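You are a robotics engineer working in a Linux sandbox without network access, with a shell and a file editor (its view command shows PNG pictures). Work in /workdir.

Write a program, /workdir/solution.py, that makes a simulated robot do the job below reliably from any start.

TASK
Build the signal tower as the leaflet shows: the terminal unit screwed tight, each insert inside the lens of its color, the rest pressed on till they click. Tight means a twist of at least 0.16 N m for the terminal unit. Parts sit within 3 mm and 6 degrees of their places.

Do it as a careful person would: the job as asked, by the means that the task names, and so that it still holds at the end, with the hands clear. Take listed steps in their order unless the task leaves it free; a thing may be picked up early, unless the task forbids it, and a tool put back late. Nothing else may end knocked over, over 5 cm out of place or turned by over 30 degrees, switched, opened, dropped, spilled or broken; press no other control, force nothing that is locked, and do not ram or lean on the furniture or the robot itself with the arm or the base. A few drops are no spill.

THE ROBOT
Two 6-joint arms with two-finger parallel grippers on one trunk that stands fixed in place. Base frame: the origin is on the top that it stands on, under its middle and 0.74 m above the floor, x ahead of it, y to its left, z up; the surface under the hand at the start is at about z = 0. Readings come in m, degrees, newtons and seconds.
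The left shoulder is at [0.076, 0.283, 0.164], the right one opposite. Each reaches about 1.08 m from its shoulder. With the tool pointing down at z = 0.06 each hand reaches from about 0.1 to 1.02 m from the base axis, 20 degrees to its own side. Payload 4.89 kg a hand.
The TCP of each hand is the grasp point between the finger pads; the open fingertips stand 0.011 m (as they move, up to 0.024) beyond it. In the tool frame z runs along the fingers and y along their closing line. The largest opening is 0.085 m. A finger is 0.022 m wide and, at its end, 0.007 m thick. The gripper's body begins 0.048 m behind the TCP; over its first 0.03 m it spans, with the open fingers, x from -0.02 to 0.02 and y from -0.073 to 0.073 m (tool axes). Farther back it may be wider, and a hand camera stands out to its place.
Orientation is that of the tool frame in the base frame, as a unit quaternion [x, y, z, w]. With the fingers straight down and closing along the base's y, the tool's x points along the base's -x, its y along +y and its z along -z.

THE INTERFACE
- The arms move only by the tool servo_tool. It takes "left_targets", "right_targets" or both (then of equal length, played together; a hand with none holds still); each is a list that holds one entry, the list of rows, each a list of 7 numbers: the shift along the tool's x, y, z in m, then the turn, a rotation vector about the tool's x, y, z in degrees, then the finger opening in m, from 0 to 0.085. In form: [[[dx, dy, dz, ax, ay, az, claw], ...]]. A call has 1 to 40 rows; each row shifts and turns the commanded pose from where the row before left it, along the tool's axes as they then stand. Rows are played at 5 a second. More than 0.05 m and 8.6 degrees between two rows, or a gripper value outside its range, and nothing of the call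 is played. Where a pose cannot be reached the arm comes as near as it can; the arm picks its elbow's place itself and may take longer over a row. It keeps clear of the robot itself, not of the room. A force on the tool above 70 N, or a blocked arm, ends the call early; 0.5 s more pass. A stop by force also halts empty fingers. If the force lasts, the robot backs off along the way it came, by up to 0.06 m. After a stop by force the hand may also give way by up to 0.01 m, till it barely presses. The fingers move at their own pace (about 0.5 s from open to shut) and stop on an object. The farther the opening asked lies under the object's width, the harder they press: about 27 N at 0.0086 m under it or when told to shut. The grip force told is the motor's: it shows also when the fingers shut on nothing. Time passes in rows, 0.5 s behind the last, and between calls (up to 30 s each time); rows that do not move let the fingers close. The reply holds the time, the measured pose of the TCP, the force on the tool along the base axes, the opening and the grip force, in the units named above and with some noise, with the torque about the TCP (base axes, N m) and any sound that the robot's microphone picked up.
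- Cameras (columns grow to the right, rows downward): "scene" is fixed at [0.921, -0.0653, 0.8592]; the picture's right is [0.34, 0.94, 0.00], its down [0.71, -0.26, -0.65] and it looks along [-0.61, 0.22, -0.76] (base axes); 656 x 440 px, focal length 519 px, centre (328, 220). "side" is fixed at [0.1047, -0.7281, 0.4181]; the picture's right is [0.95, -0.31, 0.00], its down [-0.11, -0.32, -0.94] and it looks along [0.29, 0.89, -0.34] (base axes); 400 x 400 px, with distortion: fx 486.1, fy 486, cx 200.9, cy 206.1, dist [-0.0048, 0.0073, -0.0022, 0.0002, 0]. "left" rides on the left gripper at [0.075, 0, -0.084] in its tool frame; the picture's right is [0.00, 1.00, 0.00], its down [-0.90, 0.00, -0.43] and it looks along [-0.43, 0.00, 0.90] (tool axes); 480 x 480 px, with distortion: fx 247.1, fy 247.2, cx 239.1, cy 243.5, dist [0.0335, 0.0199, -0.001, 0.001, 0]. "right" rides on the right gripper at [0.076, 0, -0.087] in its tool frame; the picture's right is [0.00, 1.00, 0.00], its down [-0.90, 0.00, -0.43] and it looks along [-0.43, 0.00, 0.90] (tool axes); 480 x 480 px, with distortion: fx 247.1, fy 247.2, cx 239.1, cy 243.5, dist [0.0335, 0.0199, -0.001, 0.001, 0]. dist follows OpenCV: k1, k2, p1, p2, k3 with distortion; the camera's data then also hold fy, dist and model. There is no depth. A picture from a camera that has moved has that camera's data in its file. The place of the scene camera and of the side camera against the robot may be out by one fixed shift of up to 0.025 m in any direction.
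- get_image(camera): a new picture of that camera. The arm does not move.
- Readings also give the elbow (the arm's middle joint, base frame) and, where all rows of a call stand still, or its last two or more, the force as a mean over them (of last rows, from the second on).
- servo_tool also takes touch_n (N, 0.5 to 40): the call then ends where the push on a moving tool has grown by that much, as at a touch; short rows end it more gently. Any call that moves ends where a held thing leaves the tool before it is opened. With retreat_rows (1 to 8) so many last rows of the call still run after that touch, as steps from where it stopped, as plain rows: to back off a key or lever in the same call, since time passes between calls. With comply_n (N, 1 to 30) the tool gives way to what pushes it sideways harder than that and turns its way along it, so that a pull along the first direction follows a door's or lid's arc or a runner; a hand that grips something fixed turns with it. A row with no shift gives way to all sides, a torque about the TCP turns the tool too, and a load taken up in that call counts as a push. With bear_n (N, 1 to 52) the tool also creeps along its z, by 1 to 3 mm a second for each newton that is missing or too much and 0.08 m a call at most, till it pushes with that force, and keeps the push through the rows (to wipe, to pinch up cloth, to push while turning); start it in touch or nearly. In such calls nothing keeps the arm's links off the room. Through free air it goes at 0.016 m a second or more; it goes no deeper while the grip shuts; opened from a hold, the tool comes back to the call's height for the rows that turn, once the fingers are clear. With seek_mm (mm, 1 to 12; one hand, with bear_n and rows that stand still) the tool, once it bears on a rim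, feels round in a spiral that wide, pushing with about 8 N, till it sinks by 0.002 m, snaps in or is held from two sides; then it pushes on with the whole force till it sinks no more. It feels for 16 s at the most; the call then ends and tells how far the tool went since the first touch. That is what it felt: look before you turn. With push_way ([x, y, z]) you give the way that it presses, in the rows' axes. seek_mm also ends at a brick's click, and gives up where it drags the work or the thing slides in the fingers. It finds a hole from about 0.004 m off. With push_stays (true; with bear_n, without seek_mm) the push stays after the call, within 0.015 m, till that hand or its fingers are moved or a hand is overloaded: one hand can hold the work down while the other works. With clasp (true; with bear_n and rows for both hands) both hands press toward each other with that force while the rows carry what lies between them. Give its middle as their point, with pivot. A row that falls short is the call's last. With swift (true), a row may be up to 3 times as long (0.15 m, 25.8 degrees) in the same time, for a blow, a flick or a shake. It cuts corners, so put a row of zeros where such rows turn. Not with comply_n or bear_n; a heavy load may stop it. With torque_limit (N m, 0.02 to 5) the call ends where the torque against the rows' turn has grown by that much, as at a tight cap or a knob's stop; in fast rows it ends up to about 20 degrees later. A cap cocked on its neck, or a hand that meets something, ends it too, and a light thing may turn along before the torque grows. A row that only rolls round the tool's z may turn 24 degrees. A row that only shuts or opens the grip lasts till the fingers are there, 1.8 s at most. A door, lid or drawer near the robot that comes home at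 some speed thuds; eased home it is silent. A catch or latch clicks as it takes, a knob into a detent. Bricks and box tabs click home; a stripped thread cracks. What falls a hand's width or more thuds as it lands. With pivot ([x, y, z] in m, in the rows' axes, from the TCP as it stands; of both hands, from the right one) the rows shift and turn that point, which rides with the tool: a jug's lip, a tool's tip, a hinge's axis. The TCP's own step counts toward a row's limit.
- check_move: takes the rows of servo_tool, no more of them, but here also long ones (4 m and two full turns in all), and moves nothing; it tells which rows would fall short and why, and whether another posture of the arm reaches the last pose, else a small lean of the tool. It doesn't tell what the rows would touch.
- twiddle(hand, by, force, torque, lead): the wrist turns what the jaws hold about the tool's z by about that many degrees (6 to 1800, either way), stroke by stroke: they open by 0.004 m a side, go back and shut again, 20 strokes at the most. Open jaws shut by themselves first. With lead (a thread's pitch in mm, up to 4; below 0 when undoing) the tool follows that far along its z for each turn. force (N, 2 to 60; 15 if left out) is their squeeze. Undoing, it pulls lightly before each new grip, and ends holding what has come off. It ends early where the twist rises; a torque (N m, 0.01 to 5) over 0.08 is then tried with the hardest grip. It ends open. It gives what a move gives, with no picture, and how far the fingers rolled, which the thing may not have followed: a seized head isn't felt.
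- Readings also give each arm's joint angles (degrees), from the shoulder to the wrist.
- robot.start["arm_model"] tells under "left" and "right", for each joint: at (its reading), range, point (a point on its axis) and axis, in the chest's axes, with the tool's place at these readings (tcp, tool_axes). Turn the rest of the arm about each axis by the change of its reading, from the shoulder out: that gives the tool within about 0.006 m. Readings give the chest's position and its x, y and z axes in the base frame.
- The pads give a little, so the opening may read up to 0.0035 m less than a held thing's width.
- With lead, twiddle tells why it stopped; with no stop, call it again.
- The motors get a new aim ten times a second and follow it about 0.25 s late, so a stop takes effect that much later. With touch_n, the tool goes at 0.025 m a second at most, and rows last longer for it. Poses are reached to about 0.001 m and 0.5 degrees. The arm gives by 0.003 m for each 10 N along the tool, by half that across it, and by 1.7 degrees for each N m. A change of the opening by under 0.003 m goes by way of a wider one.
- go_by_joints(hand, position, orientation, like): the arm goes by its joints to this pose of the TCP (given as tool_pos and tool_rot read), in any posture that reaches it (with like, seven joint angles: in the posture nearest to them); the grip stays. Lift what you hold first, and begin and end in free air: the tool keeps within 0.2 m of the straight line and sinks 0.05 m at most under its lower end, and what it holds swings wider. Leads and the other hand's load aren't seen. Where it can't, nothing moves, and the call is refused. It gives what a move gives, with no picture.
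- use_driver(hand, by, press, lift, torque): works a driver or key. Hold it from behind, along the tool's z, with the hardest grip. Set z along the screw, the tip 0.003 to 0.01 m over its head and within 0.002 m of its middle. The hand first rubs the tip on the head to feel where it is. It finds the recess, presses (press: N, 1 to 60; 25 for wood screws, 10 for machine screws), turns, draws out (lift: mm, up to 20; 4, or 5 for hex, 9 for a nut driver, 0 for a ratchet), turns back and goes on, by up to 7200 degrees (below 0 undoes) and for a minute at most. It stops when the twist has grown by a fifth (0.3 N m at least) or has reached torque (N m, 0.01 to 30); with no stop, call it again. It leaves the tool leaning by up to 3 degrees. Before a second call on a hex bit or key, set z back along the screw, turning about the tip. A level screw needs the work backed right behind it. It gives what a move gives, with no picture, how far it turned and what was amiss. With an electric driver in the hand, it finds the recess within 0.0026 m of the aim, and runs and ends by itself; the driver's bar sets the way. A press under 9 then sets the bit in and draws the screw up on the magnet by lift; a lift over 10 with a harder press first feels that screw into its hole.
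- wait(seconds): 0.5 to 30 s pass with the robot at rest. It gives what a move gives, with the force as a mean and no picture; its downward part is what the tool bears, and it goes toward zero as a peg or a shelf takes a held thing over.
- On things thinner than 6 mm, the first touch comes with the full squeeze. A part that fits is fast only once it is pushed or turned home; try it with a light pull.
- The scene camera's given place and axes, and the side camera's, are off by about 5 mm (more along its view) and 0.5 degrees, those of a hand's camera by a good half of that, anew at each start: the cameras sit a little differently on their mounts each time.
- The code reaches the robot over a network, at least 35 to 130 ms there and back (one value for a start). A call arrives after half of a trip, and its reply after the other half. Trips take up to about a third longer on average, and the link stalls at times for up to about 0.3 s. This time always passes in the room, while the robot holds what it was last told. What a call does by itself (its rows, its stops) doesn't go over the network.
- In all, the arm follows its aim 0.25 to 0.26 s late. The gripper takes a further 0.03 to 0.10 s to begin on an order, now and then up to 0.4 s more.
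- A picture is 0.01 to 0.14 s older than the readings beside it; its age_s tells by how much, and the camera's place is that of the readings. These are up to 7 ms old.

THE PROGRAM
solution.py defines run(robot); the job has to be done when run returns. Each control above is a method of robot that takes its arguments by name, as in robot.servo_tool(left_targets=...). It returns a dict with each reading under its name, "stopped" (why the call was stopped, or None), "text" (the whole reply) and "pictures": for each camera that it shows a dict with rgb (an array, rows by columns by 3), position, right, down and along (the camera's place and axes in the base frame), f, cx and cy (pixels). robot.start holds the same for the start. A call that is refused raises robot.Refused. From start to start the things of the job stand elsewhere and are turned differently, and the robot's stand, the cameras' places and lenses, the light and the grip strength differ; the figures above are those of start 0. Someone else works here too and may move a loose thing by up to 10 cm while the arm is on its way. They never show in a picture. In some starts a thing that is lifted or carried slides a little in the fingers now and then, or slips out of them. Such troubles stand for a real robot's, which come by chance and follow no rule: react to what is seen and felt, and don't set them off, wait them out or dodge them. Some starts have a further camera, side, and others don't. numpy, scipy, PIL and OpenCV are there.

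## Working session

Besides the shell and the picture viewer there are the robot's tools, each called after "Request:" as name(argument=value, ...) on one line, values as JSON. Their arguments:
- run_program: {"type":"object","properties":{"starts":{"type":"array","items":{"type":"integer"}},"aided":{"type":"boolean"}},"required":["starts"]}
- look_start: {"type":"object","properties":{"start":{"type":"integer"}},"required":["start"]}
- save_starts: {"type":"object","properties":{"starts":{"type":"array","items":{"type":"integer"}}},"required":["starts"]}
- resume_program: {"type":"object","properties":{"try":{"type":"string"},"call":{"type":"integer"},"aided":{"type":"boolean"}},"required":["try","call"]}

Start 0 reads:
t: 0.0
left_tool_pos: [0.4963, 0.3368, 0.2838]
left_tool_rot: [0.0, 1.0, 0.0, 0.0]
left_ft_force: [-0.2, -0.5, -0.3]
left_wrist_torque: [0.03, 0.0, -0.01]
left_width: 0.0852
left_finger_force: 0.1
left_joint angles: [-6.7, -8.7, 0.0, 107.2, 98.5, 90.0, -6.8]
left_elbow: [0.0001, 0.4064, 0.5866]
right_tool_pos: [0.5532, -0.093, 0.2989]
right_tool_rot: [0.001, 1.0, 0.001, 0.001]
right_ft_force: [0.2, 0.2, -0.6]
right_wrist_torque: [-0.02, 0.01, 0.01]
right_width: 0.0853
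right_finger_force: 0.1
right_joint angles: [20.5, 11.7, 0.0, 84.1, 95.9, 89.9, 20.5]
right_elbow: [0.1403, -0.3837, 0.5806]
chest position: [0.0, 0.0, 0.164]
chest axes: [[1.0, -0.0002, 0.0], [0.0002, 1.0, 0.0], [0.0, 0.0, 1.0]]
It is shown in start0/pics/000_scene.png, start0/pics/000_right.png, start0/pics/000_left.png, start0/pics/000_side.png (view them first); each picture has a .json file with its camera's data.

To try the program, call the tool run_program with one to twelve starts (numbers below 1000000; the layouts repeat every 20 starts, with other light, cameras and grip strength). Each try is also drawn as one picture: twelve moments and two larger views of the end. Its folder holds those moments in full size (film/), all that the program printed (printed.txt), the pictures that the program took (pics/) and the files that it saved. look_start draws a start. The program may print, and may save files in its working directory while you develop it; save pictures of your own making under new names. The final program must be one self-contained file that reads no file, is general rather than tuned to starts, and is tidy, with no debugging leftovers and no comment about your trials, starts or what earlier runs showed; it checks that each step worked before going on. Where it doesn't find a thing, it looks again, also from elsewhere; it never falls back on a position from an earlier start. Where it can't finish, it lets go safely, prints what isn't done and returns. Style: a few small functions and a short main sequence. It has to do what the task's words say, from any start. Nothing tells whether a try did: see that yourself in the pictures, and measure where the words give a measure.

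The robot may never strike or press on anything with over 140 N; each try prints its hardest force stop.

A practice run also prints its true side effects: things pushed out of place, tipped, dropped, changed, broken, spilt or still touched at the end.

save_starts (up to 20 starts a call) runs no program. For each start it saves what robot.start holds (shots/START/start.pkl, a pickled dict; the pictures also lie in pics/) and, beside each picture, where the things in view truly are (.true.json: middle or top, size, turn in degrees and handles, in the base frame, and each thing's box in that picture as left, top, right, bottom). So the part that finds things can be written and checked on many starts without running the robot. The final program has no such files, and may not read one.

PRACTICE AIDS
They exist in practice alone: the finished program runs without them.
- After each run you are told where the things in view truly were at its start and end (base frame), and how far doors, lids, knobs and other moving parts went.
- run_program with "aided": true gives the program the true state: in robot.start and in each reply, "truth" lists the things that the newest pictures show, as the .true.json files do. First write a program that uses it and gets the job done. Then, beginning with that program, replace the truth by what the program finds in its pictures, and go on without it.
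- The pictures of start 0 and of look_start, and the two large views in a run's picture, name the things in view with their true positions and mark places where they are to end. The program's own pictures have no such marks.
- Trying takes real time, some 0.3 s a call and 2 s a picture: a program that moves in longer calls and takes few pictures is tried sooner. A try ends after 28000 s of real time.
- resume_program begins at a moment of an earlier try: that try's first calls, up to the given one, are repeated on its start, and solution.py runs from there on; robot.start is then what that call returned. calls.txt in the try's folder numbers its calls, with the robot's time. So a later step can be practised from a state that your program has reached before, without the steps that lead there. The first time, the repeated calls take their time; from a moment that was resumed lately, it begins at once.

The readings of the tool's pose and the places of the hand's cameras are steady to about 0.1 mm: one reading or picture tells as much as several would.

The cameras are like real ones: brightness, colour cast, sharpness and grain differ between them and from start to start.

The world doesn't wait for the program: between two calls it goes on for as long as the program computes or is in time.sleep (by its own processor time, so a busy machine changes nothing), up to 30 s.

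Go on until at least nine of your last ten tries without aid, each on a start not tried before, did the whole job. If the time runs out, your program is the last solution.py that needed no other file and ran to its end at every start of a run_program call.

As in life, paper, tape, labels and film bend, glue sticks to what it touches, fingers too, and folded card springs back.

```bash
cd /workdir && ls -laR . | head -50 && cat start0/pics/*.json
```

```text
.:
total 16
drwxr-xr-x  4 agent agent 4096 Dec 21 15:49 .
drwxr-xr-x 22 root  root  4096 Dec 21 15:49 ..
drwxr-xr-x  2 agent agent 4096 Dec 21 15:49 pics
drwxr-xr-x  3 agent agent 4096 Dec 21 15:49 start0

./pics:
total 8
drwxr-xr-x 2 agent agent 4096 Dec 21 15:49 .
drwxr-xr-x 4 agent agent 4096 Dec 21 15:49 ..

./start0:
total 12
drwxr-xr-x 3 agent agent 4096 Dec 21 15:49 .
drwxr-xr-x 4 agent agent 4096 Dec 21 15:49 ..
drwxr-xr-x 2 agent agent 4096 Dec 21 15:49 pics

./start0/pics:
total 1160
drwxr-xr-x 2 agent agent   4096 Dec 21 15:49 .
drwxr-xr-x 3 agent agent   4096 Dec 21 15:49 ..
-rw-r--r-- 1 agent agent    273 Jan  1  1970 000_left.json
-rw-r--r-- 1 agent agent 279674 Jan  1  1970 000_left.png
-rw-r--r-- 1 agent agent    270 Jan  1  1970 000_right.json
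-rw-r--r-- 1 agent agent 246146 Jan  1  1970 000_right.png
-rw-r--r-- 1 agent agent    196 Jan  1  1970 000_scene.json
-rw-r--r-- 1 agent agent 406027 Jan  1  1970 000_scene.png
-rw-r--r-- 1 agent agent    278 Jan  1  1970 000_side.json
-rw-r--r-- 1 agent agent 217499 Jan  1  1970 000_side.png
{"position": [0.4214, 0.3369, 0.3681], "right": [-0.0001, 1.0, -0.0011], "down": [0.9033, 0.0006, 0.4288], "along": [0.4288, -0.0009, -0.9033], "f": 247.1, "cx": 239.1, "cy": 243.5, "fy": 247.2, "dist": [0.0335, 0.0199, -0.001, 0.001, 0], "model": "radial", "age_s": 0.046}{"position": [0.4765, -0.0931, 0.3858], "right": [0.0002, 1.0, 0.0005], "down": [0.903, -0.0004, 0.4296], "along": [0.4296, 0.0004, -0.903], "f": 247.1, "cx": 239.1, "cy": 243.5, "fy": 247.2, "dist": [0.0335, 0.0199, -0.001, 0.001, 0], "model": "radial", "age_s": 0.034}{"position": [0.921, -0.0653, 0.8592], "right": [0.3388, 0.9408, 0.0], "down": [0.713, -0.2568, -0.6524], "along": [-0.6138, 0.2211, -0.7579], "f": 519.1, "cx": 328.0, "cy": 220.0, "age_s": 0.126}{"position": [0.1047, -0.7281, 0.4181], "right": [0.9499, -0.3127, 0.0], "down": [-0.1063, -0.3229, -0.9404], "along": [0.2941, 0.8933, -0.3399], "f": 486.1, "cx": 200.9, "cy": 206.1, "fy": 486.0, "dist": [-0.0048, 0.0073, -0.0022, 0.0002, 0], "model": "radial", "age_s": 0.117}
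```

View /workdir/start0/pics/000_scene.png

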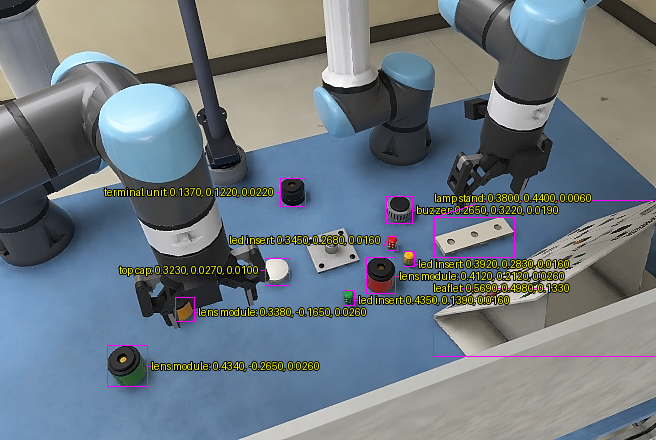

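View /workdir/start0/pics/000_right.png

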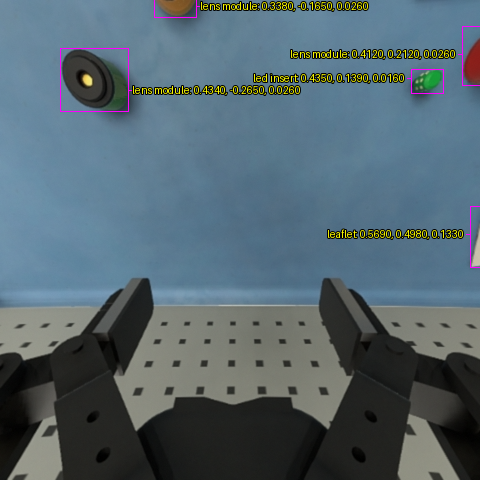

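View /workdir/start0/pics/000_left.png

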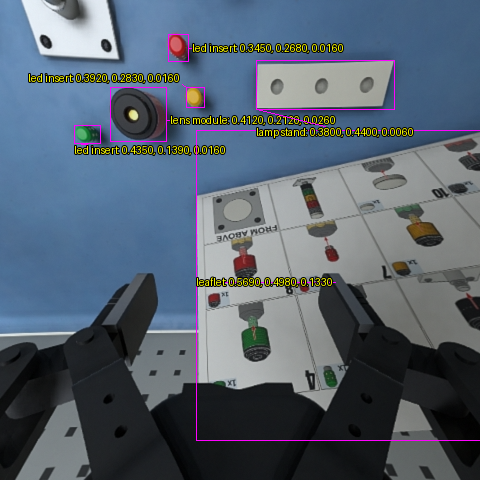

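View /workdir/start0/pics/000_side.png

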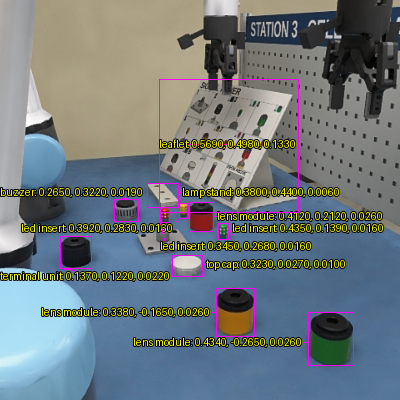

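Request:
save_starts(starts=[0,1,2,3,4,5,6,7,8,9,10,11,12,13,14,15,16,17,18,19])

```text
shots/0: start.pkl, pics/000_scene.true.json, pics/000_right.true.json, pics/000_left.true.json, pics/000_side.true.json
shots/1: start.pkl, pics/000_scene.true.json, pics/000_right.true.json, pics/000_left.true.json, pics/000_side.true.json
shots/2: start.pkl, pics/000_scene.true.json, pics/000_right.true.json, pics/000_left.true.json, pics/000_side.true.json
shots/3: start.pkl, pics/000_scene.true.json, pics/000_right.true.json, pics/000_left.true.json, pics/000_side.true.json
shots/4: start.pkl, pics/000_scene.true.json, pics/000_right.true.json, pics/000_left.true.json, pics/000_side.true.json
shots/5: start.pkl, pics/000_scene.true.json, pics/000_right.true.json, pics/000_left.true.json, pics/000_side.true.json
shots/6: start.pkl, pics/000_scene.true.json, pics/000_right.true.json, pics/000_left.true.json, pics/000_side.true.json
shots/7: start.pkl, pics/000_scene.true.json, pics/000_right.true.json, pics/000_left.true.json, pics/000_side.true.json
shots/8: start.pkl, pics/000_scene.true.json, pics/000_right.true.json, pics/000_left.true.json, pics/000_side.true.json
shots/9: start.pkl, pics/000_scene.true.json, pics/000_right.true.json, pics/000_left.true.json, pics/000_side.true.json
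shots/10: start.pkl, pics/000_scene.true.json, pics/000_right.true.json, pics/000_left.true.json, pics/000_side.true.json
shots/11: start.pkl, pics/000_scene.true.json, pics/000_right.true.json, pics/000_left.true.json, pics/000_side.true.json
shots/12: start.pkl, pics/000_scene.true.json, pics/000_right.true.json, pics/000_left.true.json, pics/000_side.true.json
shots/13: start.pkl, pics/000_scene.true.json, pics/000_right.true.json, pics/000_left.true.json, pics/000_side.true.json
shots/14: start.pkl, pics/000_scene.true.json, pics/000_right.true.json, pics/000_left.true.json, pics/000_side.true.json
shots/15: start.pkl, pics/000_scene.true.json, pics/000_right.true.json, pics/000_left.true.json, pics/000_side.true.json
shots/16: start.pkl, pics/000_scene.true.json, pics/000_right.true.json, pics/000_left.true.json, pics/000_side.true.json
shots/17: start.pkl, pics/000_scene.true.json, pics/000_right.true.json, pics/000_left.true.json, pics/000_side.true.json
shots/18: start.pkl, pics/000_scene.true.json, pics/000_right.true.json, pics/000_left.true.json, pics/000_side.true.json
shots/19: start.pkl, pics/000_scene.true.json, pics/000_right.true.json, pics/000_left.true.json, pics/000_side.true.json
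```

```bash
cd /workdir && ls -la shots/0 shots/0/pics; cat shots/0/pics/000_scene.true.json; echo; python3 -c "
import pickle
s=pickle.load(open('shots/0/start.pkl','rb'))
for k,v in s.items():
    if k!='pictures': print(k, repr(v)[:3000])
for k,v in s['pictures'].items(): print(k,{a:(b if a!='rgb' else b.shape) for a,b in v.items()})
"; nproc; free -g; python3 -V; pip list 2>/dev/null
```

```text
shots/0:
total 2684
drwxr-xr-x  3 agent agent    4096 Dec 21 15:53 .
drwxr-xr-x 22 agent agent    4096 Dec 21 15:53 ..
drwxr-xr-x  2 agent agent    4096 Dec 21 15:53 pics
-rw-r--r--  1 agent agent 2733688 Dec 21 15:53 start.pkl

shots/0/pics:
total 1156
drwxr-xr-x 2 agent agent   4096 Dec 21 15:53 .
drwxr-xr-x 3 agent agent   4096 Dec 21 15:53 ..
-rw-r--r-- 1 agent agent    273 Jan  1  1970 000_left.json
-rw-r--r-- 1 agent agent 278473 Jan  1  1970 000_left.png
-rw-r--r-- 1 agent agent   1735 Jan  1  1970 000_left.true.json
-rw-r--r-- 1 agent agent    270 Jan  1  1970 000_right.json
-rw-r--r-- 1 agent agent 246830 Jan  1  1970 000_right.png
-rw-r--r-- 1 agent agent   1704 Jan  1  1970 000_right.true.json
-rw-r--r-- 1 agent agent    196 Jan  1  1970 000_scene.json
-rw-r--r-- 1 agent agent 403088 Jan  1  1970 000_scene.png
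-rw-r--r-- 1 agent agent   1886 Jan  1  1970 000_scene.true.json
-rw-r--r-- 1 agent agent    278 Jan  1  1970 000_side.json
-rw-r--r-- 1 agent agent 206744 Jan  1  1970 000_side.png
-rw-r--r-- 1 agent agent   1883 Jan  1  1970 000_side.true.json
{"time_s": 0.0, "things": [{"name": "led insert", "centre": [0.435, 0.139, 0.016], "size": [0.019, 0.019, 0.031], "yaw": 86.0, "tilt": 0, "foot_top_z": [0.0, 0.031], "box": [343, 290, 354, 305]}, {"name": "led insert", "centre": [0.392, 0.283, 0.016], "size": [0.019, 0.019, 0.031], "yaw": -23.0, "tilt": 0, "foot_top_z": [0.0, 0.031], "box": [403, 251, 414, 266]}, {"name": "led insert", "centre": [0.345, 0.268, 0.016], "size": [0.019, 0.019, 0.031], "yaw": -13.0, "tilt": 0, "foot_top_z": [0.0, 0.031], "box": [387, 236, 397, 250]}, {"name": "terminal unit", "centre": [0.137, 0.122, 0.022], "size": [0.054, 0.054, 0.043], "yaw": -35.0, "tilt": 0, "foot_top_z": [0.0, 0.043], "box": [280, 178, 305, 206]}, {"name": "lens module", "centre": [0.434, -0.265, 0.026], "size": [0.054, 0.054, 0.051], "yaw": -169.0, "tilt": 0, "foot_top_z": [0.0, 0.051], "box": [107, 345, 147, 386]}, {"name": "lens module", "centre": [0.338, -0.165, 0.026], "size": [0.054, 0.054, 0.051], "yaw": 75.0, "tilt": 0, "foot_top_z": [0.0, 0.051], "box": [175, 297, 194, 321]}, {"name": "lens module", "centre": [0.412, 0.212, 0.026], "size": [0.054, 0.054, 0.051], "yaw": 38.0, "tilt": 0, "foot_top_z": [0.0, 0.051], "box": [366, 257, 395, 293]}, {"name": "buzzer", "centre": [0.265, 0.322, 0.019], "size": [0.054, 0.054, 0.037], "yaw": -108.0, "tilt": 0, "foot_top_z": [0.0, 0.037], "box": [386, 196, 412, 223]}, {"name": "top cap", "centre": [0.323, 0.027, 0.01], "size": [0.054, 0.054, 0.02], "yaw": -7.0, "tilt": 0, "foot_top_z": [0.0, 0.02], "box": [265, 258, 289, 285]}, {"name":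 "leaflet", "centre": [0.569, 0.498, 0.133], "size": [0.42, 0.193, 0.265], "yaw": -78.0, "tilt": 0, "foot_top_z": [0.0, 0.265], "box": [433, 200, 656, 356]}, {"name": "lamp stand", "centre": [0.38, 0.44, 0.006], "size": [0.16, 0.045, 0.012], "yaw": -90.0, "tilt": 0, "foot_top_z": [0.0, 0.012], "box": [434, 217, 514, 257]}]}
stopped None
text 't: 0.0\nleft_tool_pos: [0.4963, 0.3368, 0.2838]\nleft_tool_rot: [0.0, 1.0, 0.0, 0.0]\nleft_ft_force: [-0.2, -0.5, -0.3]\nleft_wrist_torque: [0.03, 0.0, -0.01]\nleft_width: 0.0852\nleft_finger_force: 0.1\nleft_joint angles: [-6.7, -8.7, 0.0, 107.2, 98.5, 90.0, -6.8]\nleft_elbow: [0.0001, 0.4064, 0.5866]\nright_tool_pos: [0.5532, -0.093, 0.2989]\nright_tool_rot: [0.001, 1.0, 0.001, 0.001]\nright_ft_force: [0.2, 0.2, -0.6]\nright_wrist_torque: [-0.02, 0.01, 0.01]\nright_width: 0.0853\nright_finger_force: 0.1\nright_joint angles: [20.5, 11.7, 0.0, 84.1, 95.9, 89.9, 20.5]\nright_elbow: [0.1403, -0.3837, 0.5806]\nchest position: [0.0, 0.0, 0.164]\nchest axes: [[1.0, -0.0002, 0.0], [0.0002, 1.0, 0.0], [0.0, 0.0, 1.0]]'
t 0.0
left_tool_pos [0.4963, 0.3368, 0.2838]
left_tool_rot [0.0, 1.0, 0.0, 0.0]
left_ft_force [-0.2, -0.5, -0.3]
left_wrist_torque [0.03, 0.0, -0.01]
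left_width 0.0852
left_finger_force 0.1
left_joint angles [-6.7, -8.7, 0.0, 107.2, 98.5, 90.0, -6.8]
left_elbow [0.0001, 0.4064, 0.5866]
right_tool_pos [0.5532, -0.093, 0.2989]
right_tool_rot [0.001, 1.0, 0.001, 0.001]
right_ft_force [0.2, 0.2, -0.6]
right_wrist_torque [-0.02, 0.01, 0.01]
right_width 0.0853
right_finger_force 0.1
right_joint angles [20.5, 11.7, 0.0, 84.1, 95.9, 89.9, 20.5]
right_elbow [0.1403, -0.3837, 0.5806]
chest position [0.0, 0.0, 0.164]
chest axes [[1.0, -0.0002, 0.0], [0.0002, 1.0, 0.0], [0.0, 0.0, 1.0]]
arm_model {'left': {'at': [-6.75, -8.68, 0.0, 107.23, 98.55, 90.0, -6.76], 'range': [[-170.0, 170.0], [-95.0, 112.0], [0.0, 0.0], [2.0, 164.0], [-66.0, 273.0], [-170.0, 170.0], [-175.0, 175.0]], 'point': [[0.06, 0.42, 0.0], [0.0762, 0.283, 0.0], [0.0762, 0.283, 0.0], [-0.0029, 0.4055, 0.4202], [0.3821, 0.451, 0.3619], [0.397, 0.3249, 0.3619], [0.4963, 0.3367, 0.2619]], 'axis': [[0.0, 0.0, -1.0], [-0.1175, 0.9931, 0.0], [0.0, 0.0, 0.0], [-0.1175, 0.9931, 0.0], [0.1175, -0.9931, 0.0], [0.9931, 0.1175, -0.0001], [0.0001, 0.0001, 1.0]], 'slides': [False, False, False, False, False, False, False], 'tcp': [0.4963, 0.3367, 0.1198], 'tool_axes': [[-1.0, 0.0002, 0.0001], [0.0002, 1.0, -0.0001], [-0.0001, -0.0001, -1.0]]}, 'right': {'at': [20.46, 11.69, 0.0, 84.09, 95.86, 89.94, 20.5], 'range': [[-170.0, 170.0], [-95.0, 112.0], [0.0, 0.0], [2.0, 164.0], [-66.0, 273.0], [-170.0, 170.0], [-175.0, 175.0]], 'point': [[0.06, -0.42, 0.0], [0.0118, -0.2907, 0.0], [0.0118, -0.2907, 0.0], [0.1382, -0.3834, 0.4162], [0.5036, -0.247, 0.3767], [0.4592, -0.128, 0.3767], [0.553, -0.0929, 0.2769]], 'axis': [[0.0, 0.0, 1.0], [-0.3495, 0.9369, 0.0], [0.0, 0.0, 0.0], [-0.3495, 0.9369, 0.0], [0.3495, -0.9369, 0.0], [-0.9369, -0.3495, -0.0014], [0.0009, 0.0015, -1.0]], 'slides':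 [False, False, False, False, False, False, False], 'tcp': [0.5532, -0.0927, 0.1348], 'tool_axes': [[-1.0, 0.0007, -0.0009], [0.0007, 1.0, 0.0015], [0.0009, 0.0015, -1.0]]}}
scene {'position': array([ 0.921 , -0.0653,  0.8592]), 'right': array([0.3388, 0.9408, 0.    ]), 'down': array([ 0.713 , -0.2568, -0.6524]), 'along': array([-0.6138,  0.2211, -0.7579]), 'f': 519.1, 'cx': 328.0, 'cy': 220.0, 'age_s': 0.126, 'rgb': (440, 656, 3)}
right {'position': array([ 0.4765, -0.0931,  0.3858]), 'right': array([2.e-04, 1.e+00, 5.e-04]), 'down': array([ 9.030e-01, -4.000e-04,  4.296e-01]), 'along': array([ 4.296e-01,  4.000e-04, -9.030e-01]), 'f': 247.1, 'cx': 239.1, 'cy': 243.5, 'fy': 247.2, 'dist': array([ 0.0335,  0.0199, -0.001 ,  0.001 ,  0.    ]), 'model': 'radial', 'age_s': 0.034, 'rgb': (480, 480, 3)}
left {'position': array([0.4214, 0.3369, 0.3681]), 'right': array([-1.0e-04,  1.0e+00, -1.1e-03]), 'down': array([9.033e-01, 6.000e-04, 4.288e-01]), 'along': array([ 4.288e-01, -9.000e-04, -9.033e-01]), 'f': 247.1, 'cx': 239.1, 'cy': 243.5, 'fy': 247.2, 'dist': array([ 0.0335,  0.0199, -0.001 ,  0.001 ,  0.    ]), 'model': 'radial', 'age_s': 0.046, 'rgb': (480, 480, 3)}
side {'position': array([ 0.1047, -0.7281,  0.4181]), 'right': array([ 0.9499, -0.3127,  0.    ]), 'down': array([-0.1063, -0.3229, -0.9404]), 'along': array([ 0.2941,  0.8933, -0.3399]), 'f': 486.1, 'cx': 200.9, 'cy': 206.1, 'fy': 486.0, 'dist': array([-0.0048,  0.0073, -0.0022,  0.0002,  0.    ]), 'model': 'radial', 'age_s': 0.117, 'rgb': (400, 400, 3)}
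2
               total        used        free      shared  buff/cache   available
Mem:               3           0           3           0           0           3
Swap:              0           0           0
Python 3.13.15
```

```bash
cd /workdir && python3 -c "
import numpy, scipy, cv2, PIL; print(numpy.__version__, scipy.__version__, cv2.__version__, PIL.__version__)
import importlib
for m in ['torch','sklearn','matplotlib','skimage','numba','jax']:
    try: importlib.import_module(m); print(m,'ok')
    except Exception as e: print(m,'no')
"; which gcc cc g++ clang; mkdir -p tmp; python3 -c "
import pickle, json, numpy as np, cv2
ims=[]
for i in range(20):
    s=pickle.load(open(f'shots/{i}/start.pkl','rb'))
    print(i, s['left_tool_pos'], s['right_tool_pos'], s['chest position'], {k:(v['rgb'].shape[:2], np.round(v['position'],2).tolist(), v['f']) for k,v in s['pictures'].items()})
    seen={}
    for c in s['pictures']:
        for t in json.load(open(f'shots/{i}/pics/000_{c}.true.json'))['things']:
            seen[(t['name'],tuple(t['centre']))]=t
    for k in sorted(seen): print('    ',k[0],k[1],seen[k]['size'],seen[k]['yaw'],seen[k]['tilt'])
" > tmp/layouts.txt; head -150 tmp/layouts.txt
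```

```text
2.3.5 1.16.1 4.12.0 12.3.0
torch no
sklearn no
matplotlib no
skimage no
numba no
jax no
0 [0.4963, 0.3368, 0.2838] [0.5532, -0.093, 0.2989] [0.0, 0.0, 0.164] {'scene': ((440, 656), [0.92, -0.07, 0.86], 519.1), 'right': ((480, 480), [0.48, -0.09, 0.39], 247.1), 'left': ((480, 480), [0.42, 0.34, 0.37], 247.1), 'side': ((400, 400), [0.1, -0.73, 0.42], 486.1)}
     buzzer (0.265, 0.322, 0.019) [0.054, 0.054, 0.037] -108.0 0
     lamp stand (0.38, 0.44, 0.006) [0.16, 0.045, 0.012] -90.0 0
     leaflet (0.569, 0.498, 0.133) [0.42, 0.193, 0.265] -78.0 0
     led insert (0.345, 0.268, 0.016) [0.019, 0.019, 0.031] -13.0 0
     led insert (0.392, 0.283, 0.016) [0.019, 0.019, 0.031] -23.0 0
     led insert (0.435, 0.139, 0.016) [0.019, 0.019, 0.031] 86.0 0
     lens module (0.338, -0.165, 0.026) [0.054, 0.054, 0.051] 75.0 0
     lens module (0.412, 0.212, 0.026) [0.054, 0.054, 0.051] 38.0 0
     lens module (0.434, -0.265, 0.026) [0.054, 0.054, 0.051] -169.0 0
     terminal unit (0.137, 0.122, 0.022) [0.054, 0.054, 0.043] -35.0 0
     top cap (0.323, 0.027, 0.01) [0.054, 0.054, 0.02] -7.0 0
1 [0.4746, 0.0087, 0.2671] [0.4636, -0.5081, 0.359] [0.0, -0.0, 0.164] {'scene': ((440, 656), [0.84, -0.48, 0.8], 507.9), 'right': ((480, 480), [0.39, -0.51, 0.45], 247.1), 'left': ((480, 480), [0.4, 0.01, 0.35], 247.1), 'side': ((400, 400), [-1.39, -1.57, 0.84], 540.0)}
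     buzzer (0.138, 0.154, 0.019) [0.054, 0.054, 0.037] -29.0 0
     lamp stand (0.33, 0.29, 0.006) [0.16, 0.045, 0.012] -90.0 0
     leaflet (0.478, 0.32, 0.133) [0.42, 0.193, 0.265] -90.0 0
     led insert (0.019, 0.251, 0.016) [0.019, 0.019, 0.031] 77.0 0
     led insert (0.262, -0.115, 0.016) [0.019, 0.019, 0.031] -2.0 0
     lens module (0.174, -0.097, 0.026) [0.054, 0.054, 0.051] -168.0 0
     lens module (0.216, -0.406, 0.026) [0.054, 0.054, 0.051] 8.0 0
     lens module (0.307, -0.17, 0.026) [0.054, 0.054, 0.051] -4.0 0
     terminal unit (0.307, 0.091, 0.022) [0.054, 0.054, 0.043] 112.0 0
     top cap (0.496, -0.172, 0.01) [0.054, 0.054, 0.02] -175.0 0
2 [0.5579, 0.0609, 0.3526] [0.507, -0.5123, 0.2851] [-0.0, 0.0, 0.1639] {'scene': ((440, 656), [0.09, 0.69, 0.72], 558.2), 'right': ((480, 480), [0.43, -0.51, 0.37], 247.1), 'left': ((480, 480), [0.48, 0.06, 0.44], 247.1), 'side': ((400, 400), [0.81, 1.05, 0.47], 540.0)}
     buzzer (0.067, 0.225, 0.019) [0.054, 0.054, 0.037] 80.0 0
     leaflet (0.582, 0.124, 0.133) [0.42, 0.193, 0.265] -96.0 0
     led insert (0.229, 0.345, 0.016) [0.019, 0.019, 0.031] -141.0 0
     led insert (0.248, 0.048, 0.016) [0.019, 0.019, 0.031] -134.0 0
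     led insert (0.412, 0.259, 0.016) [0.019, 0.019, 0.031] 92.0 0
     lens module (0.158, -0.124, 0.026) [0.054, 0.054, 0.051] -55.0 0
     lens module (0.163, -0.229, 0.026) [0.054, 0.054, 0.051] 68.0 0
     lens module (0.399, -0.314, 0.026) [0.054, 0.054, 0.051] -89.0 0
     terminal unit (0.389, -0.01, 0.022) [0.054, 0.054, 0.043] 57.0 0
     top cap (0.316, -0.269, 0.01) [0.054, 0.054, 0.02] -89.0 0
3 [0.5228, 0.2038, 0.2829] [0.5996, -0.3684, 0.3385] [-0.0001, -0.0001, 0.1639] {'scene': ((440, 656), [1.1, -0.43, 1.09], 604.4), 'right': ((480, 480), [0.52, -0.37, 0.43], 247.1), 'left': ((480, 480), [0.45, 0.2, 0.37], 247.1), 'side': ((400, 400), [-0.04, 0.79, 0.52], 448.4)}
     buzzer (0.181, 0.233, 0.019) [0.054, 0.054, 0.037] 32.0 0
     lamp stand (0.38, 0.24, 0.006) [0.16, 0.045, 0.012] -90.0 0
     leaflet (0.609, 0.286, 0.133) [0.42, 0.193, 0.265] -92.0 0
     led insert (0.226, -0.024, 0.016) [0.019, 0.019, 0.031] 20.0 0
     led insert (0.324, 0.145, 0.016) [0.019, 0.019, 0.031] -176.0 0
     led insert (0.435, -0.024, 0.016) [0.019, 0.019, 0.031] 9.0 0
     lens module (0.364, 0.076, 0.026) [0.054, 0.054, 0.051] 2.0 0
     lens module (0.439, -0.395, 0.026) [0.054, 0.054, 0.051] -172.0 0
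     lens module (0.476, -0.188, 0.026) [0.054, 0.054, 0.051] 46.0 0
     terminal unit (0.352, -0.152, 0.022) [0.054, 0.054, 0.043] -8.0 0
     top cap (0.074, -0.194, 0.01) [0.054, 0.054, 0.02] -178.0 0
4 [0.5579, 0.0566, 0.3574] [0.6436, -0.4154, 0.3262] [-0.0, -0.0001, 0.164] {'scene': ((440, 656), [0.55, 0.7, 0.72], 530.4), 'right': ((480, 480), [0.57, -0.42, 0.41], 247.1), 'left': ((480, 480), [0.48, 0.06, 0.44], 247.1), 'side': ((400, 400), [-0.0, 0.01, 1.07], 403.8)}
     buzzer (0.15, 0.144, 0.019) [0.054, 0.054, 0.037] -89.0 0
     lamp stand (0.38, 0.24, 0.006) [0.16, 0.045, 0.012] -90.0 0
     leaflet (0.584, 0.199, 0.133) [0.42, 0.193, 0.265] -86.0 0
     led insert (0.236, 0.052, 0.016) [0.019, 0.019, 0.031] -176.0 0
     led insert (0.253, 0.226, 0.016) [0.019, 0.019, 0.031] 95.0 0
     led insert (0.431, 0.243, 0.016) [0.019, 0.019, 0.031] 96.0 0
     lens module (0.187, -0.099, 0.026) [0.054, 0.054, 0.051] 38.0 0
     lens module (0.3, -0.3, 0.026) [0.054, 0.054, 0.051] -170.0 0
     lens module (0.366, -0.185, 0.026) [0.054, 0.054, 0.051] 2.0 0
     terminal unit (0.35, 0.072, 0.022) [0.054, 0.054, 0.043] -14.0 0
     top cap (0.466, -0.225, 0.01) [0.054, 0.054, 0.02] 113.0 0
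5 [0.555, 0.0822, 0.3581] [0.4998, -0.3753, 0.3306] [-0.0, 0.0001, 0.164] {'scene': ((440, 656), [-0.09, 0.0, 0.81], 284.8), 'right': ((480, 480), [0.42, -0.38, 0.42], 247.1), 'left': ((480, 480), [0.48, 0.08, 0.45], 247.1), 'side': ((400, 400), [0.63, 1.2, 0.45], 540.0)}
     buzzer (0.111, 0.032, 0.019) [0.054, 0.054, 0.037] 76.0 0
     leaflet (0.539, 0.169, 0.133) [0.42, 0.193, 0.265] -81.0 0
     led insert (0.191, 0.339, 0.016) [0.019, 0.019, 0.031] -136.0 0
     led insert (0.224, 0.419, 0.016) [0.019, 0.019, 0.031] 34.0 0
     led insert (0.229, 0.103, 0.016) [0.019, 0.019, 0.031] 45.0 0
     lens module (0.057, -0.097, 0.026) [0.054, 0.054, 0.051] 153.0 0
     lens module (0.284, -0.146, 0.026) [0.054, 0.054, 0.051] -70.0 0
     lens module (0.356, -0.31, 0.026) [0.054, 0.054, 0.051] -148.0 0
     terminal unit (0.154, 0.215, 0.022) [0.054, 0.054, 0.043] -113.0 0
     top cap (0.136, -0.31, 0.01) [0.054, 0.054, 0.02] -107.0 0
6 [0.6419, 0.3851, 0.3185] [0.5361, -0.1661, 0.2802] [0.0002, -0.0001, 0.164] {'scene': ((440, 656), [0.17, -0.42, 0.95], 499.7), 'right': ((480, 480), [0.46, -0.17, 0.37], 247.1), 'left': ((480, 480), [0.57, 0.38, 0.41], 247.1), 'side': ((400, 400), [0.65, -0.65, 0.53], 438.6)}
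     buzzer (0.253, 0.263, 0.019) [0.054, 0.054, 0.037] 109.0 0
     lamp stand (0.33, 0.34, 0.006) [0.16, 0.045, 0.012] -90.0 0
     leaflet (0.571, 0.334, 0.133) [0.42, 0.193, 0.265] -74.0 0
     led insert (0.088, 0.197, 0.016) [0.019, 0.019, 0.031] 100.0 0
     led insert (0.195, 0.13, 0.016) [0.019, 0.019, 0.031] -62.0 0
     led insert (0.366, 0.07, 0.016) [0.019, 0.019, 0.031] -111.0 0
     lens module (0.168, -0.016, 0.026) [0.054, 0.054, 0.051] 72.0 0
     lens module (0.347, -0.2, 0.026) [0.054, 0.054, 0.051] 43.0 0
     lens module (0.427, -0.033, 0.026) [0.054, 0.054, 0.051] 166.0 0
     terminal unit (0.269, -0.051, 0.022) [0.054, 0.054, 0.043] -93.0 0
     top cap (0.167, -0.111, 0.01) [0.054, 0.054, 0.02] 71.0 0
7 [0.5791, 0.1364, 0.3286] [0.5742, -0.2971, 0.2602] [0.0, -0.0, 0.164] {'scene': ((440, 656), [0.07, 0.81, 0.69], 553.1), 'right': ((480, 480), [0.5, -0.3, 0.35], 247.1), 'left': ((480, 480), [0.5, 0.14, 0.42], 247.1), 'side': ((400, 400), [0.68, -0.77, 0.36], 485.7)}
     buzzer (0.466, 0.133, 0.019) [0.054, 0.054, 0.037] -106.0 0
     lamp stand (0.38, 0.34, 0.006) [0.16, 0.045, 0.012] -90.0 0
     leaflet (0.66, 0.309, 0.133) [0.42, 0.193, 0.265] -93.0 0
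     led insert (0.179, 0.335, 0.016) [0.019, 0.019, 0.031] 35.0 0
     led insert (0.264, 0.149, 0.016) [0.019, 0.019, 0.031] 69.0 0
     led insert (0.31, 0.181, 0.016) [0.019, 0.019, 0.031] 137.0 0
     lens module (0.164, -0.026, 0.026) [0.054, 0.054, 0.051] 62.0 0
     lens module (0.277, -0.311, 0.026) [0.054, 0.054, 0.051] 37.0 0
     lens module (0.358, -0.147, 0.026) [0.054, 0.054, 0.051] -42.0 0
     terminal unit (0.437, 0.007, 0.022) [0.054, 0.054, 0.043] 88.0 0
     top cap (0.461, -0.073, 0.01) [0.054, 0.054, 0.02] -114.0 0
8 [0.4748, 0.0001, 0.2927] [0.5758, -0.445, 0.3366] [-0.0, 0.0001, 0.164] {'scene': ((440, 656), [0.63, 0.82, 0.69], 520.2), 'right': ((480, 480), [0.5, -0.45, 0.42], 247.1), 'left': ((480, 480), [0.4, -0.0, 0.38], 247.1), 'side': ((400, 400), [-0.02, -0.07, 1.22], 353.1)}
     buzzer (0.316, 0.459, 0.019) [0.054, 0.054, 0.037] 132.0 0
     lamp stand (0.33, 0.29, 0.006) [0.16, 0.045, 0.012] -90.0 0
     leaflet (0.552, 0.304, 0.133) [0.42, 0.193, 0.265] -80.0 0
     led insert (0.025, 0.269, 0.016) [0.019, 0.019, 0.031] -28.0 0
     led insert (0.172, 0.145, 0.016) [0.019, 0.019, 0.031] 29.0 0
     led insert (0.328, 0.082, 0.016) [0.019, 0.019, 0.031] -131.0 0
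     lens module (0.125, -0.247, 0.026) [0.054, 0.054, 0.051] 65.0 0
     lens module (0.272, -0.138, 0.026) [0.054, 0.054, 0.051] 36.0 0
     lens module (0.449, -0.236, 0.026) [0.054, 0.054, 0.051] -11.0 0
     terminal unit (0.104, -0.101, 0.022) [0.054, 0.054, 0.043] -38.0 0
     top cap (0.346, -0.43, 0.01) [0.054, 0.054, 0.02] 150.0 0
9 [0.5731, 0.3015, 0.3553] [0.592, -0.1977, 0.2906] [0.0001, 0.0002, 0.164] {'scene': ((440, 656), [0.09, 0.76, 0.8], 604.4), 'right': ((480, 480), [0.52, -0.2, 0.38], 247.1), 'left': ((480, 480), [0.5, 0.3, 0.44], 247.1), 'side': ((400, 400), [-0.19, 1.57, 0.84], 540.0)}
     buzzer (0.511, 0.139, 0.019) [0.054, 0.054, 0.037] 101.0 0
     lamp stand (0.33, 0.39, 0.006) [0.16, 0.045, 0.012] -90.0 0
     leaflet (0.565, 0.412, 0.133) [0.42, 0.193, 0.265] -89.0 0
     led insert (0.307, 0.036, 0.01) [0.019, 0.019, 0.031] 10.0 90
     led insert (0.381, 0.2, 0.016) [0.019, 0.019, 0.031] 155.0 0
     led insert (0.45, 0.083, 0.016) [0.019, 0.019, 0.031] 90.0 0
     lens module (0.299, 0.221, 0.026) [0.054, 0.054, 0.051] 6.0 0
     lens module (0.381, -0.065, 0.026) [0.054, 0.054, 0.051] -77.0 0
     lens module (0.501, -0.095, 0.026) [0.054, 0.054, 0.051] -21.0 0
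     terminal unit (0.241, -0.109, 0.022) [0.054, 0.054, 0.043] -51.0 0
     top cap (0.369, -0.24, 0.01) [0.054, 0.054, 0.02] 157.0 0
10 [0.5223, 0.2054, 0.2951] [0.5662, -0.2096, 0.3345] [-0.0001, -0.0001, 0.1639] {'scene': ((440, 656), [0.74, -0.12, 0.86], 533.4), 'right': ((480, 480), [0.49, -0.21, 0.42], 247.1), 'left': ((480, 480), [0.45, 0.21, 0.38], 247.1), 'side': ((400, 400), [0.04, 0.81, 0.35], 486.0)}
     buzzer (0.109, -0.019, 0.019) [0.054, 0.054, 0.037] -117.0 0
     lamp stand (0.33, 0.29, 0.006) [0.16, 0.045, 0.012] -90.0 0
     leaflet (0.626, 0.151, 0.133) [0.42, 0.193, 0.265] -87.0 0
     led insert (0.291, 0.091, 0.016) [0.019, 0.019, 0.031] 95.0 0
     led insert (0.334, -0.008, 0.016) [0.019, 0.019, 0.031] 79.0 0
     led insert (0.461, 0.142, 0.016) [0.019, 0.019, 0.031] 0.0 0
     lens module (0.266, -0.202, 0.026) [0.054, 0.054, 0.051] -165.0 0
     lens module (0.355, 0.107, 0.026) [0.054, 0.054, 0.051] -80.0 0
     lens module (0.361, -0.208, 0.026) [0.054, 0.054, 0.051] 91.0 0
     terminal unit (0.141, 0.283, 0.022) [0.054, 0.054, 0.043] -176.0 0
     top cap (0.362, -0.094, 0.01) [0.054, 0.054, 0.02] 165.0 0
11 [0.5562, 0.0736, 0.2844] [0.5127, -0.3547, 0.3551] [-0.0, -0.0, 0.1641] {'scene': ((440, 656), [0.16, 0.7, 0.65], 551.1), 'right': ((480, 480), [0.44, -0.35, 0.44], 247.1), 'left': ((480, 480), [0.48, 0.07, 0.37], 247.1), 'side': ((400, 400), [0.79, -1.17, 0.44], 540.0)}
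     buzzer (0.235, 0.317, 0.019) [0.054, 0.054, 0.037] -145.0 0
     lamp stand (0.33, 0.29, 0.006) [0.16, 0.045, 0.012] -90.0 0
     leaflet (0.595, 0.191, 0.133) [0.42, 0.193, 0.265] -92.0 0
     led insert (0.366, 0.045, 0.016) [0.019, 0.019, 0.031] -165.0 0
     led insert (0.382, -0.04, 0.016) [0.019, 0.019, 0.031] -87.0 0
     led insert (0.403, 0.213, 0.016) [0.019, 0.019, 0.031] -25.0 0
     lens module (0.262, -0.304, 0.026) [0.054, 0.054, 0.051] -73.0 0
     lens module (0.264, -0.436, 0.026) [0.054, 0.054, 0.051] 179.0 0
     lens module (0.334, -0.11, 0.026) [0.054, 0.054, 0.051] -150.0 0
     terminal unit (0.307, 0.112, 0.022) [0.054, 0.054, 0.043] 178.0 0
     top cap (0.531, -0.199, 0.01) [0.054, 0.054, 0.02] 114.0 0
12 [0.4994, 0.3823, 0.3373] [0.5572, -0.0673, 0.3253] [0.0, 0.0001, 0.1639] {'scene': ((440, 656), [-0.04, -0.28, 0.94], 604.4), 'right': ((480, 480), [0.48, -0.07, 0.41], 247.1), 'left': ((480, 480), [0.42, 0.38, 0.42], 247.1), 'side': ((400, 400), [0.11, 0.97, 0.54], 348.5)}
     buzzer (0.243, 0.364, 0.019) [0.054, 0.054, 0.037] 1.0 0
     lamp stand (0.38, 0.44, 0.006) [0.16, 0.045, 0.012] -90.0 0
     leaflet (0.632, 0.416, 0.133) [0.42, 0.193, 0.265] -83.0 0
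     led insert (0.253, 0.236, 0.016) [0.019, 0.019, 0.031] 71.0 0
     led insert (0.303, 0.176, 0.024) [0.019, 0.019, 0.031] -164.0 0
     led insert (0.345, 0.033, 0.016) [0.019, 0.019, 0.031] 29.0 0
     lens module (0.193, 0.152, 0.026) [0.054, 0.054, 0.051] -56.0 0
     lens module (0.528, 0.124, 0.026) [0.054, 0.054, 0.051] 105.0 0which: no gcc in (/usr/local/sbin:/usr/local/bin:/usr/sbin:/usr/bin:/sbin:/bin)
which: no cc in (/usr/local/sbin:/usr/local/bin:/usr/sbin:/usr/bin:/sbin:/bin)
which: no g++ in (/usr/local/sbin:/usr/local/bin:/usr/sbin:/usr/bin:/sbin:/bin)
which: no clang in (/usr/local/sbin:/usr/local/bin:/usr/sbin:/usr/bin:/sbin:/bin)
```

```bash
cd /workdir && mkdir -p tmp && python3 -c "
import pickle, json, numpy as np, cv2
for g in range(4):
    ims=[]
    for i in range(g*6,min(20,g*6+6)):
        im=cv2.imread(f'shots/{i}/pics/000_scene.png')
        im=cv2.resize(im,(656,440))
        cv2.putText(im,str(i),(5,25),0,0.8,(0,0,255),2)
        ims.append(im)
    while len(ims)<6: ims.append(np.zeros_like(ims[0]))
    cv2.imwrite(f'tmp/scenes{g}.png',np.vstack([np.hstack(ims[k*2:k*2+2]) for k in range(3)]))
"
```

```text
(no output)
```

```bash
cd /workdir && tail -n +151 tmp/layouts.txt
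```

```text
     lens module (0.582, 0.002, 0.026) [0.054, 0.054, 0.051] 146.0 0
     terminal unit (0.456, 0.32, 0.022) [0.054, 0.054, 0.043] -36.0 0
     top cap (0.345, -0.235, 0.01) [0.054, 0.054, 0.02] -16.0 0
13 [0.4981, 0.258, 0.3368] [0.5443, -0.1358, 0.3017] [0.0001, -0.0002, 0.164] {'scene': ((440, 656), [-0.52, -0.71, 1.43], 604.4), 'right': ((480, 480), [0.47, -0.14, 0.39], 247.1), 'left': ((480, 480), [0.42, 0.26, 0.42], 247.1), 'side': ((400, 400), [0.43, 0.89, 0.36], 498.1)}
     buzzer (0.099, 0.248, 0.019) [0.054, 0.054, 0.037] -49.0 0
     lamp stand (0.23, 0.29, 0.006) [0.16, 0.045, 0.012] -90.0 0
     leaflet (0.484, 0.281, 0.133) [0.42, 0.193, 0.265] -93.0 0
     led insert (0.274, 0.158, 0.016) [0.019, 0.019, 0.031] 100.0 0
     led insert (0.294, 0.31, 0.016) [0.019, 0.019, 0.031] -124.0 0
     led insert (0.313, 0.178, 0.016) [0.019, 0.019, 0.031] 68.0 0
     lens module (0.027, -0.247, 0.026) [0.054, 0.054, 0.051] 84.0 0
     lens module (0.035, -0.155, 0.026) [0.054, 0.054, 0.051] 135.0 0
     lens module (0.248, 0.045, 0.026) [0.054, 0.054, 0.051] 152.0 0
     terminal unit (0.142, 0.14, 0.022) [0.054, 0.054, 0.043] -137.0 0
     top cap (0.241, -0.209, 0.01) [0.054, 0.054, 0.02] -127.0 0
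14 [0.4751, 0.0039, 0.2654] [0.6047, -0.5055, 0.2833] [-0.0001, -0.0, 0.164] {'scene': ((440, 656), [-0.09, -0.02, 0.82], 253.1), 'right': ((480, 480), [0.53, -0.5, 0.37], 247.1), 'left': ((480, 480), [0.4, 0.0, 0.35], 247.1), 'side': ((400, 400), [0.29, 0.89, 0.39], 450.6)}
     buzzer (0.227, 0.154, 0.019) [0.054, 0.054, 0.037] -79.0 0
     lamp stand (0.38, 0.34, 0.006) [0.16, 0.045, 0.012] -90.0 0
     leaflet (0.645, 0.233, 0.133) [0.42, 0.193, 0.265] -86.0 0
     led insert (0.212, -0.027, 0.016) [0.019, 0.019, 0.031] 50.0 0
     led insert (0.32, 0.212, 0.016) [0.019, 0.019, 0.031] 94.0 0
     led insert (0.482, 0.264, 0.016) [0.019, 0.019, 0.031] -19.0 0
     lens module (0.276, -0.361, 0.026) [0.054, 0.054, 0.051] 49.0 0
     lens module (0.399, -0.32, 0.026) [0.054, 0.054, 0.051] 36.0 0
     lens module (0.406, -0.089, 0.026) [0.054, 0.054, 0.051] 175.0 0
     terminal unit (0.397, 0.154, 0.022) [0.054, 0.054, 0.043] 145.0 0
     top cap (0.241, -0.242, 0.01) [0.054, 0.054, 0.02] -116.0 0
15 [0.5053, 0.244, 0.3455] [0.536, -0.166, 0.3441] [0.0, -0.0001, 0.164] {'scene': ((440, 656), [0.07, 1.02, 0.64], 519.0), 'right': ((480, 480), [0.46, -0.17, 0.43], 247.1), 'left': ((480, 480), [0.43, 0.24, 0.43], 247.1), 'side': ((400, 400), [0.5, -1.05, 0.43], 540.0)}
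     buzzer (0.181, 0.36, 0.019) [0.054, 0.054, 0.037] 117.0 0
     lamp stand (0.38, 0.44, 0.006) [0.16, 0.045, 0.012] -90.0 0
     leaflet (0.568, 0.497, 0.133) [0.42, 0.193, 0.265] -85.0 0
     led insert (0.192, 0.224, 0.016) [0.019, 0.019, 0.031] 52.0 0
     led insert (0.404, 0.548, 0.016) [0.019, 0.019, 0.031] -100.0 0
     led insert (0.434, 0.219, 0.016) [0.019, 0.019, 0.031] 152.0 0
     lens module (0.184, -0.149, 0.026) [0.054, 0.054, 0.051] 80.0 0
     lens module (0.232, -0.006, 0.026) [0.054, 0.054, 0.051] -117.0 0
     lens module (0.481, -0.196, 0.026) [0.054, 0.054, 0.051] 28.0 0
     terminal unit (0.466, 0.093, 0.022) [0.054, 0.054, 0.043] 79.0 0
     top cap (0.516, -0.092, 0.01) [0.054, 0.054, 0.02] -119.0 0
16 [0.381, -0.0759, 0.3604] [0.4129, -0.5968, 0.2924] [-0.0001, -0.0002, 0.1641] {'scene': ((440, 656), [-0.08, -0.02, 0.82], 317.7), 'right': ((480, 480), [0.34, -0.6, 0.38], 247.1), 'left': ((480, 480), [0.3, -0.08, 0.45], 247.1), 'side': ((400, 400), [0.2, 0.8, 0.46], 470.1)}
     buzzer (0.212, 0.195, 0.019) [0.054, 0.054, 0.037] 69.0 0
     lamp stand (0.33, 0.19, 0.006) [0.16, 0.045, 0.012] -90.0 0
     leaflet (0.516, 0.162, 0.133) [0.42, 0.193, 0.265] -89.0 0
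     led insert (0.277, 0.017, 0.016) [0.019, 0.019, 0.031] 143.0 0
     led insert (0.34, 0.323, 0.016) [0.019, 0.019, 0.031] -60.0 0
     led insert (0.35, -0.153, 0.016) [0.019, 0.019, 0.031] -143.0 0
     lens module (0.209, -0.257, 0.026) [0.054, 0.054, 0.051] -176.0 0
     lens module (0.269, -0.532, 0.026) [0.054, 0.054, 0.051] 134.0 0
     lens module (0.4, -0.269, 0.026) [0.054, 0.054, 0.051] 168.0 0
     terminal unit (0.264, 0.327, 0.022) [0.054, 0.054, 0.043] 39.0 0
     top cap (0.224, -0.371, 0.01) [0.054, 0.054, 0.02] -176.0 0
17 [0.649, 0.3508, 0.292] [0.5217, -0.2062, 0.3553] [0.0, 0.0, 0.164] {'scene': ((440, 656), [0.13, 0.84, 0.67], 518.8), 'right': ((480, 480), [0.45, -0.21, 0.44], 247.1), 'left': ((480, 480), [0.57, 0.35, 0.38], 247.1), 'side': ((400, 400), [0.29, -0.74, 0.49], 459.1)}
     buzzer (0.408, 0.041, 0.019) [0.054, 0.054, 0.037] 58.0 0
     lamp stand (0.38, 0.34, 0.006) [0.16, 0.045, 0.012] -90.0 0
     leaflet (0.652, 0.291, 0.133) [0.42, 0.193, 0.265] -94.0 0
     led insert (0.228, 0.255, 0.016) [0.019, 0.019, 0.031] -42.0 0
     led insert (0.317, 0.262, 0.016) [0.019, 0.019, 0.031] 77.0 0
     led insert (0.476, 0.147, 0.016) [0.019, 0.019, 0.031] -68.0 0
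     lens module (0.156, -0.008, 0.026) [0.054, 0.054, 0.051] -93.0 0
     lens module (0.267, -0.166, 0.026) [0.054, 0.054, 0.051] -28.0 0
     lens module (0.441, -0.081, 0.026) [0.054, 0.054, 0.051] 68.0 0
     terminal unit (0.473, 0.292, 0.022) [0.054, 0.054, 0.043] -175.0 0
     top cap (0.509, -0.213, 0.01) [0.054, 0.054, 0.02] -81.0 0
18 [0.5604, -0.0297, 0.3022] [0.5127, -0.4483, 0.285] [0.0001, 0.0, 0.164] {'scene': ((440, 656), [0.21, 0.67, 0.64], 543.3), 'right': ((480, 480), [0.44, -0.45, 0.37], 247.1), 'left': ((480, 480), [0.48, -0.03, 0.39], 247.1), 'side': ((400, 400), [-0.35, 0.42, 0.65], 334.8)}
     buzzer (0.34, -0.018, 0.019) [0.054, 0.054, 0.037] 128.0 0
     lamp stand (0.33, 0.19, 0.006) [0.16, 0.045, 0.012] -90.0 0
     leaflet (0.516, 0.061, 0.133) [0.42, 0.193, 0.265] -90.0 0
     led insert (0.179, 0.211, 0.016) [0.019, 0.019, 0.031] -40.0 0
     led insert (0.274, 0.322, 0.016) [0.019, 0.019, 0.031] -108.0 0
     led insert (0.373, -0.098, 0.016) [0.019, 0.019, 0.031] -160.0 0
     lens module (0.158, -0.248, 0.026) [0.054, 0.054, 0.051] -62.0 0
     lens module (0.264, -0.284, 0.026) [0.054, 0.054, 0.051] -29.0 0
     lens module (0.288, -0.566, 0.026) [0.054, 0.054, 0.051] -84.0 0
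     terminal unit (0.108, -0.007, 0.022) [0.054, 0.054, 0.043] 175.0 0
     top cap (0.408, -0.357, 0.01) [0.054, 0.054, 0.02] -130.0 0
19 [0.5483, 0.118, 0.3109] [0.5091, -0.2355, 0.3142] [-0.0002, 0.0002, 0.164] {'scene': ((440, 656), [-0.23, 1.33, 1.1], 604.4), 'right': ((480, 480), [0.43, -0.24, 0.4], 247.1), 'left': ((480, 480), [0.47, 0.12, 0.4], 247.1), 'side': ((400, 400), [0.64, 0.82, 0.34], 521.1)}
     buzzer (0.174, 0.219, 0.019) [0.054, 0.054, 0.037] 20.0 0
     lamp stand (0.38, 0.34, 0.006) [0.16, 0.045, 0.012] -90.0 0
     leaflet (0.67, 0.189, 0.133) [0.42, 0.193, 0.265] -94.0 0
     led insert (0.256, 0.302, 0.016) [0.019, 0.019, 0.031] 131.0 0
     led insert (0.409, 0.064, 0.016) [0.019, 0.019, 0.031] 73.0 0
     led insert (0.467, 0.252, 0.016) [0.019, 0.019, 0.031] 23.0 0
     lens module (0.15, -0.31, 0.026) [0.054, 0.054, 0.051] 119.0 0
     lens module (0.294, -0.091, 0.026) [0.054, 0.054, 0.051] -40.0 0
     lens module (0.332, 0.169, 0.026) [0.054, 0.054, 0.051] 156.0 0
     terminal unit (0.385, -0.055, 0.022) [0.054, 0.054, 0.043] 161.0 0
     top cap (0.37, -0.223, 0.01) [0.054, 0.054, 0.02] 87.0 0
```

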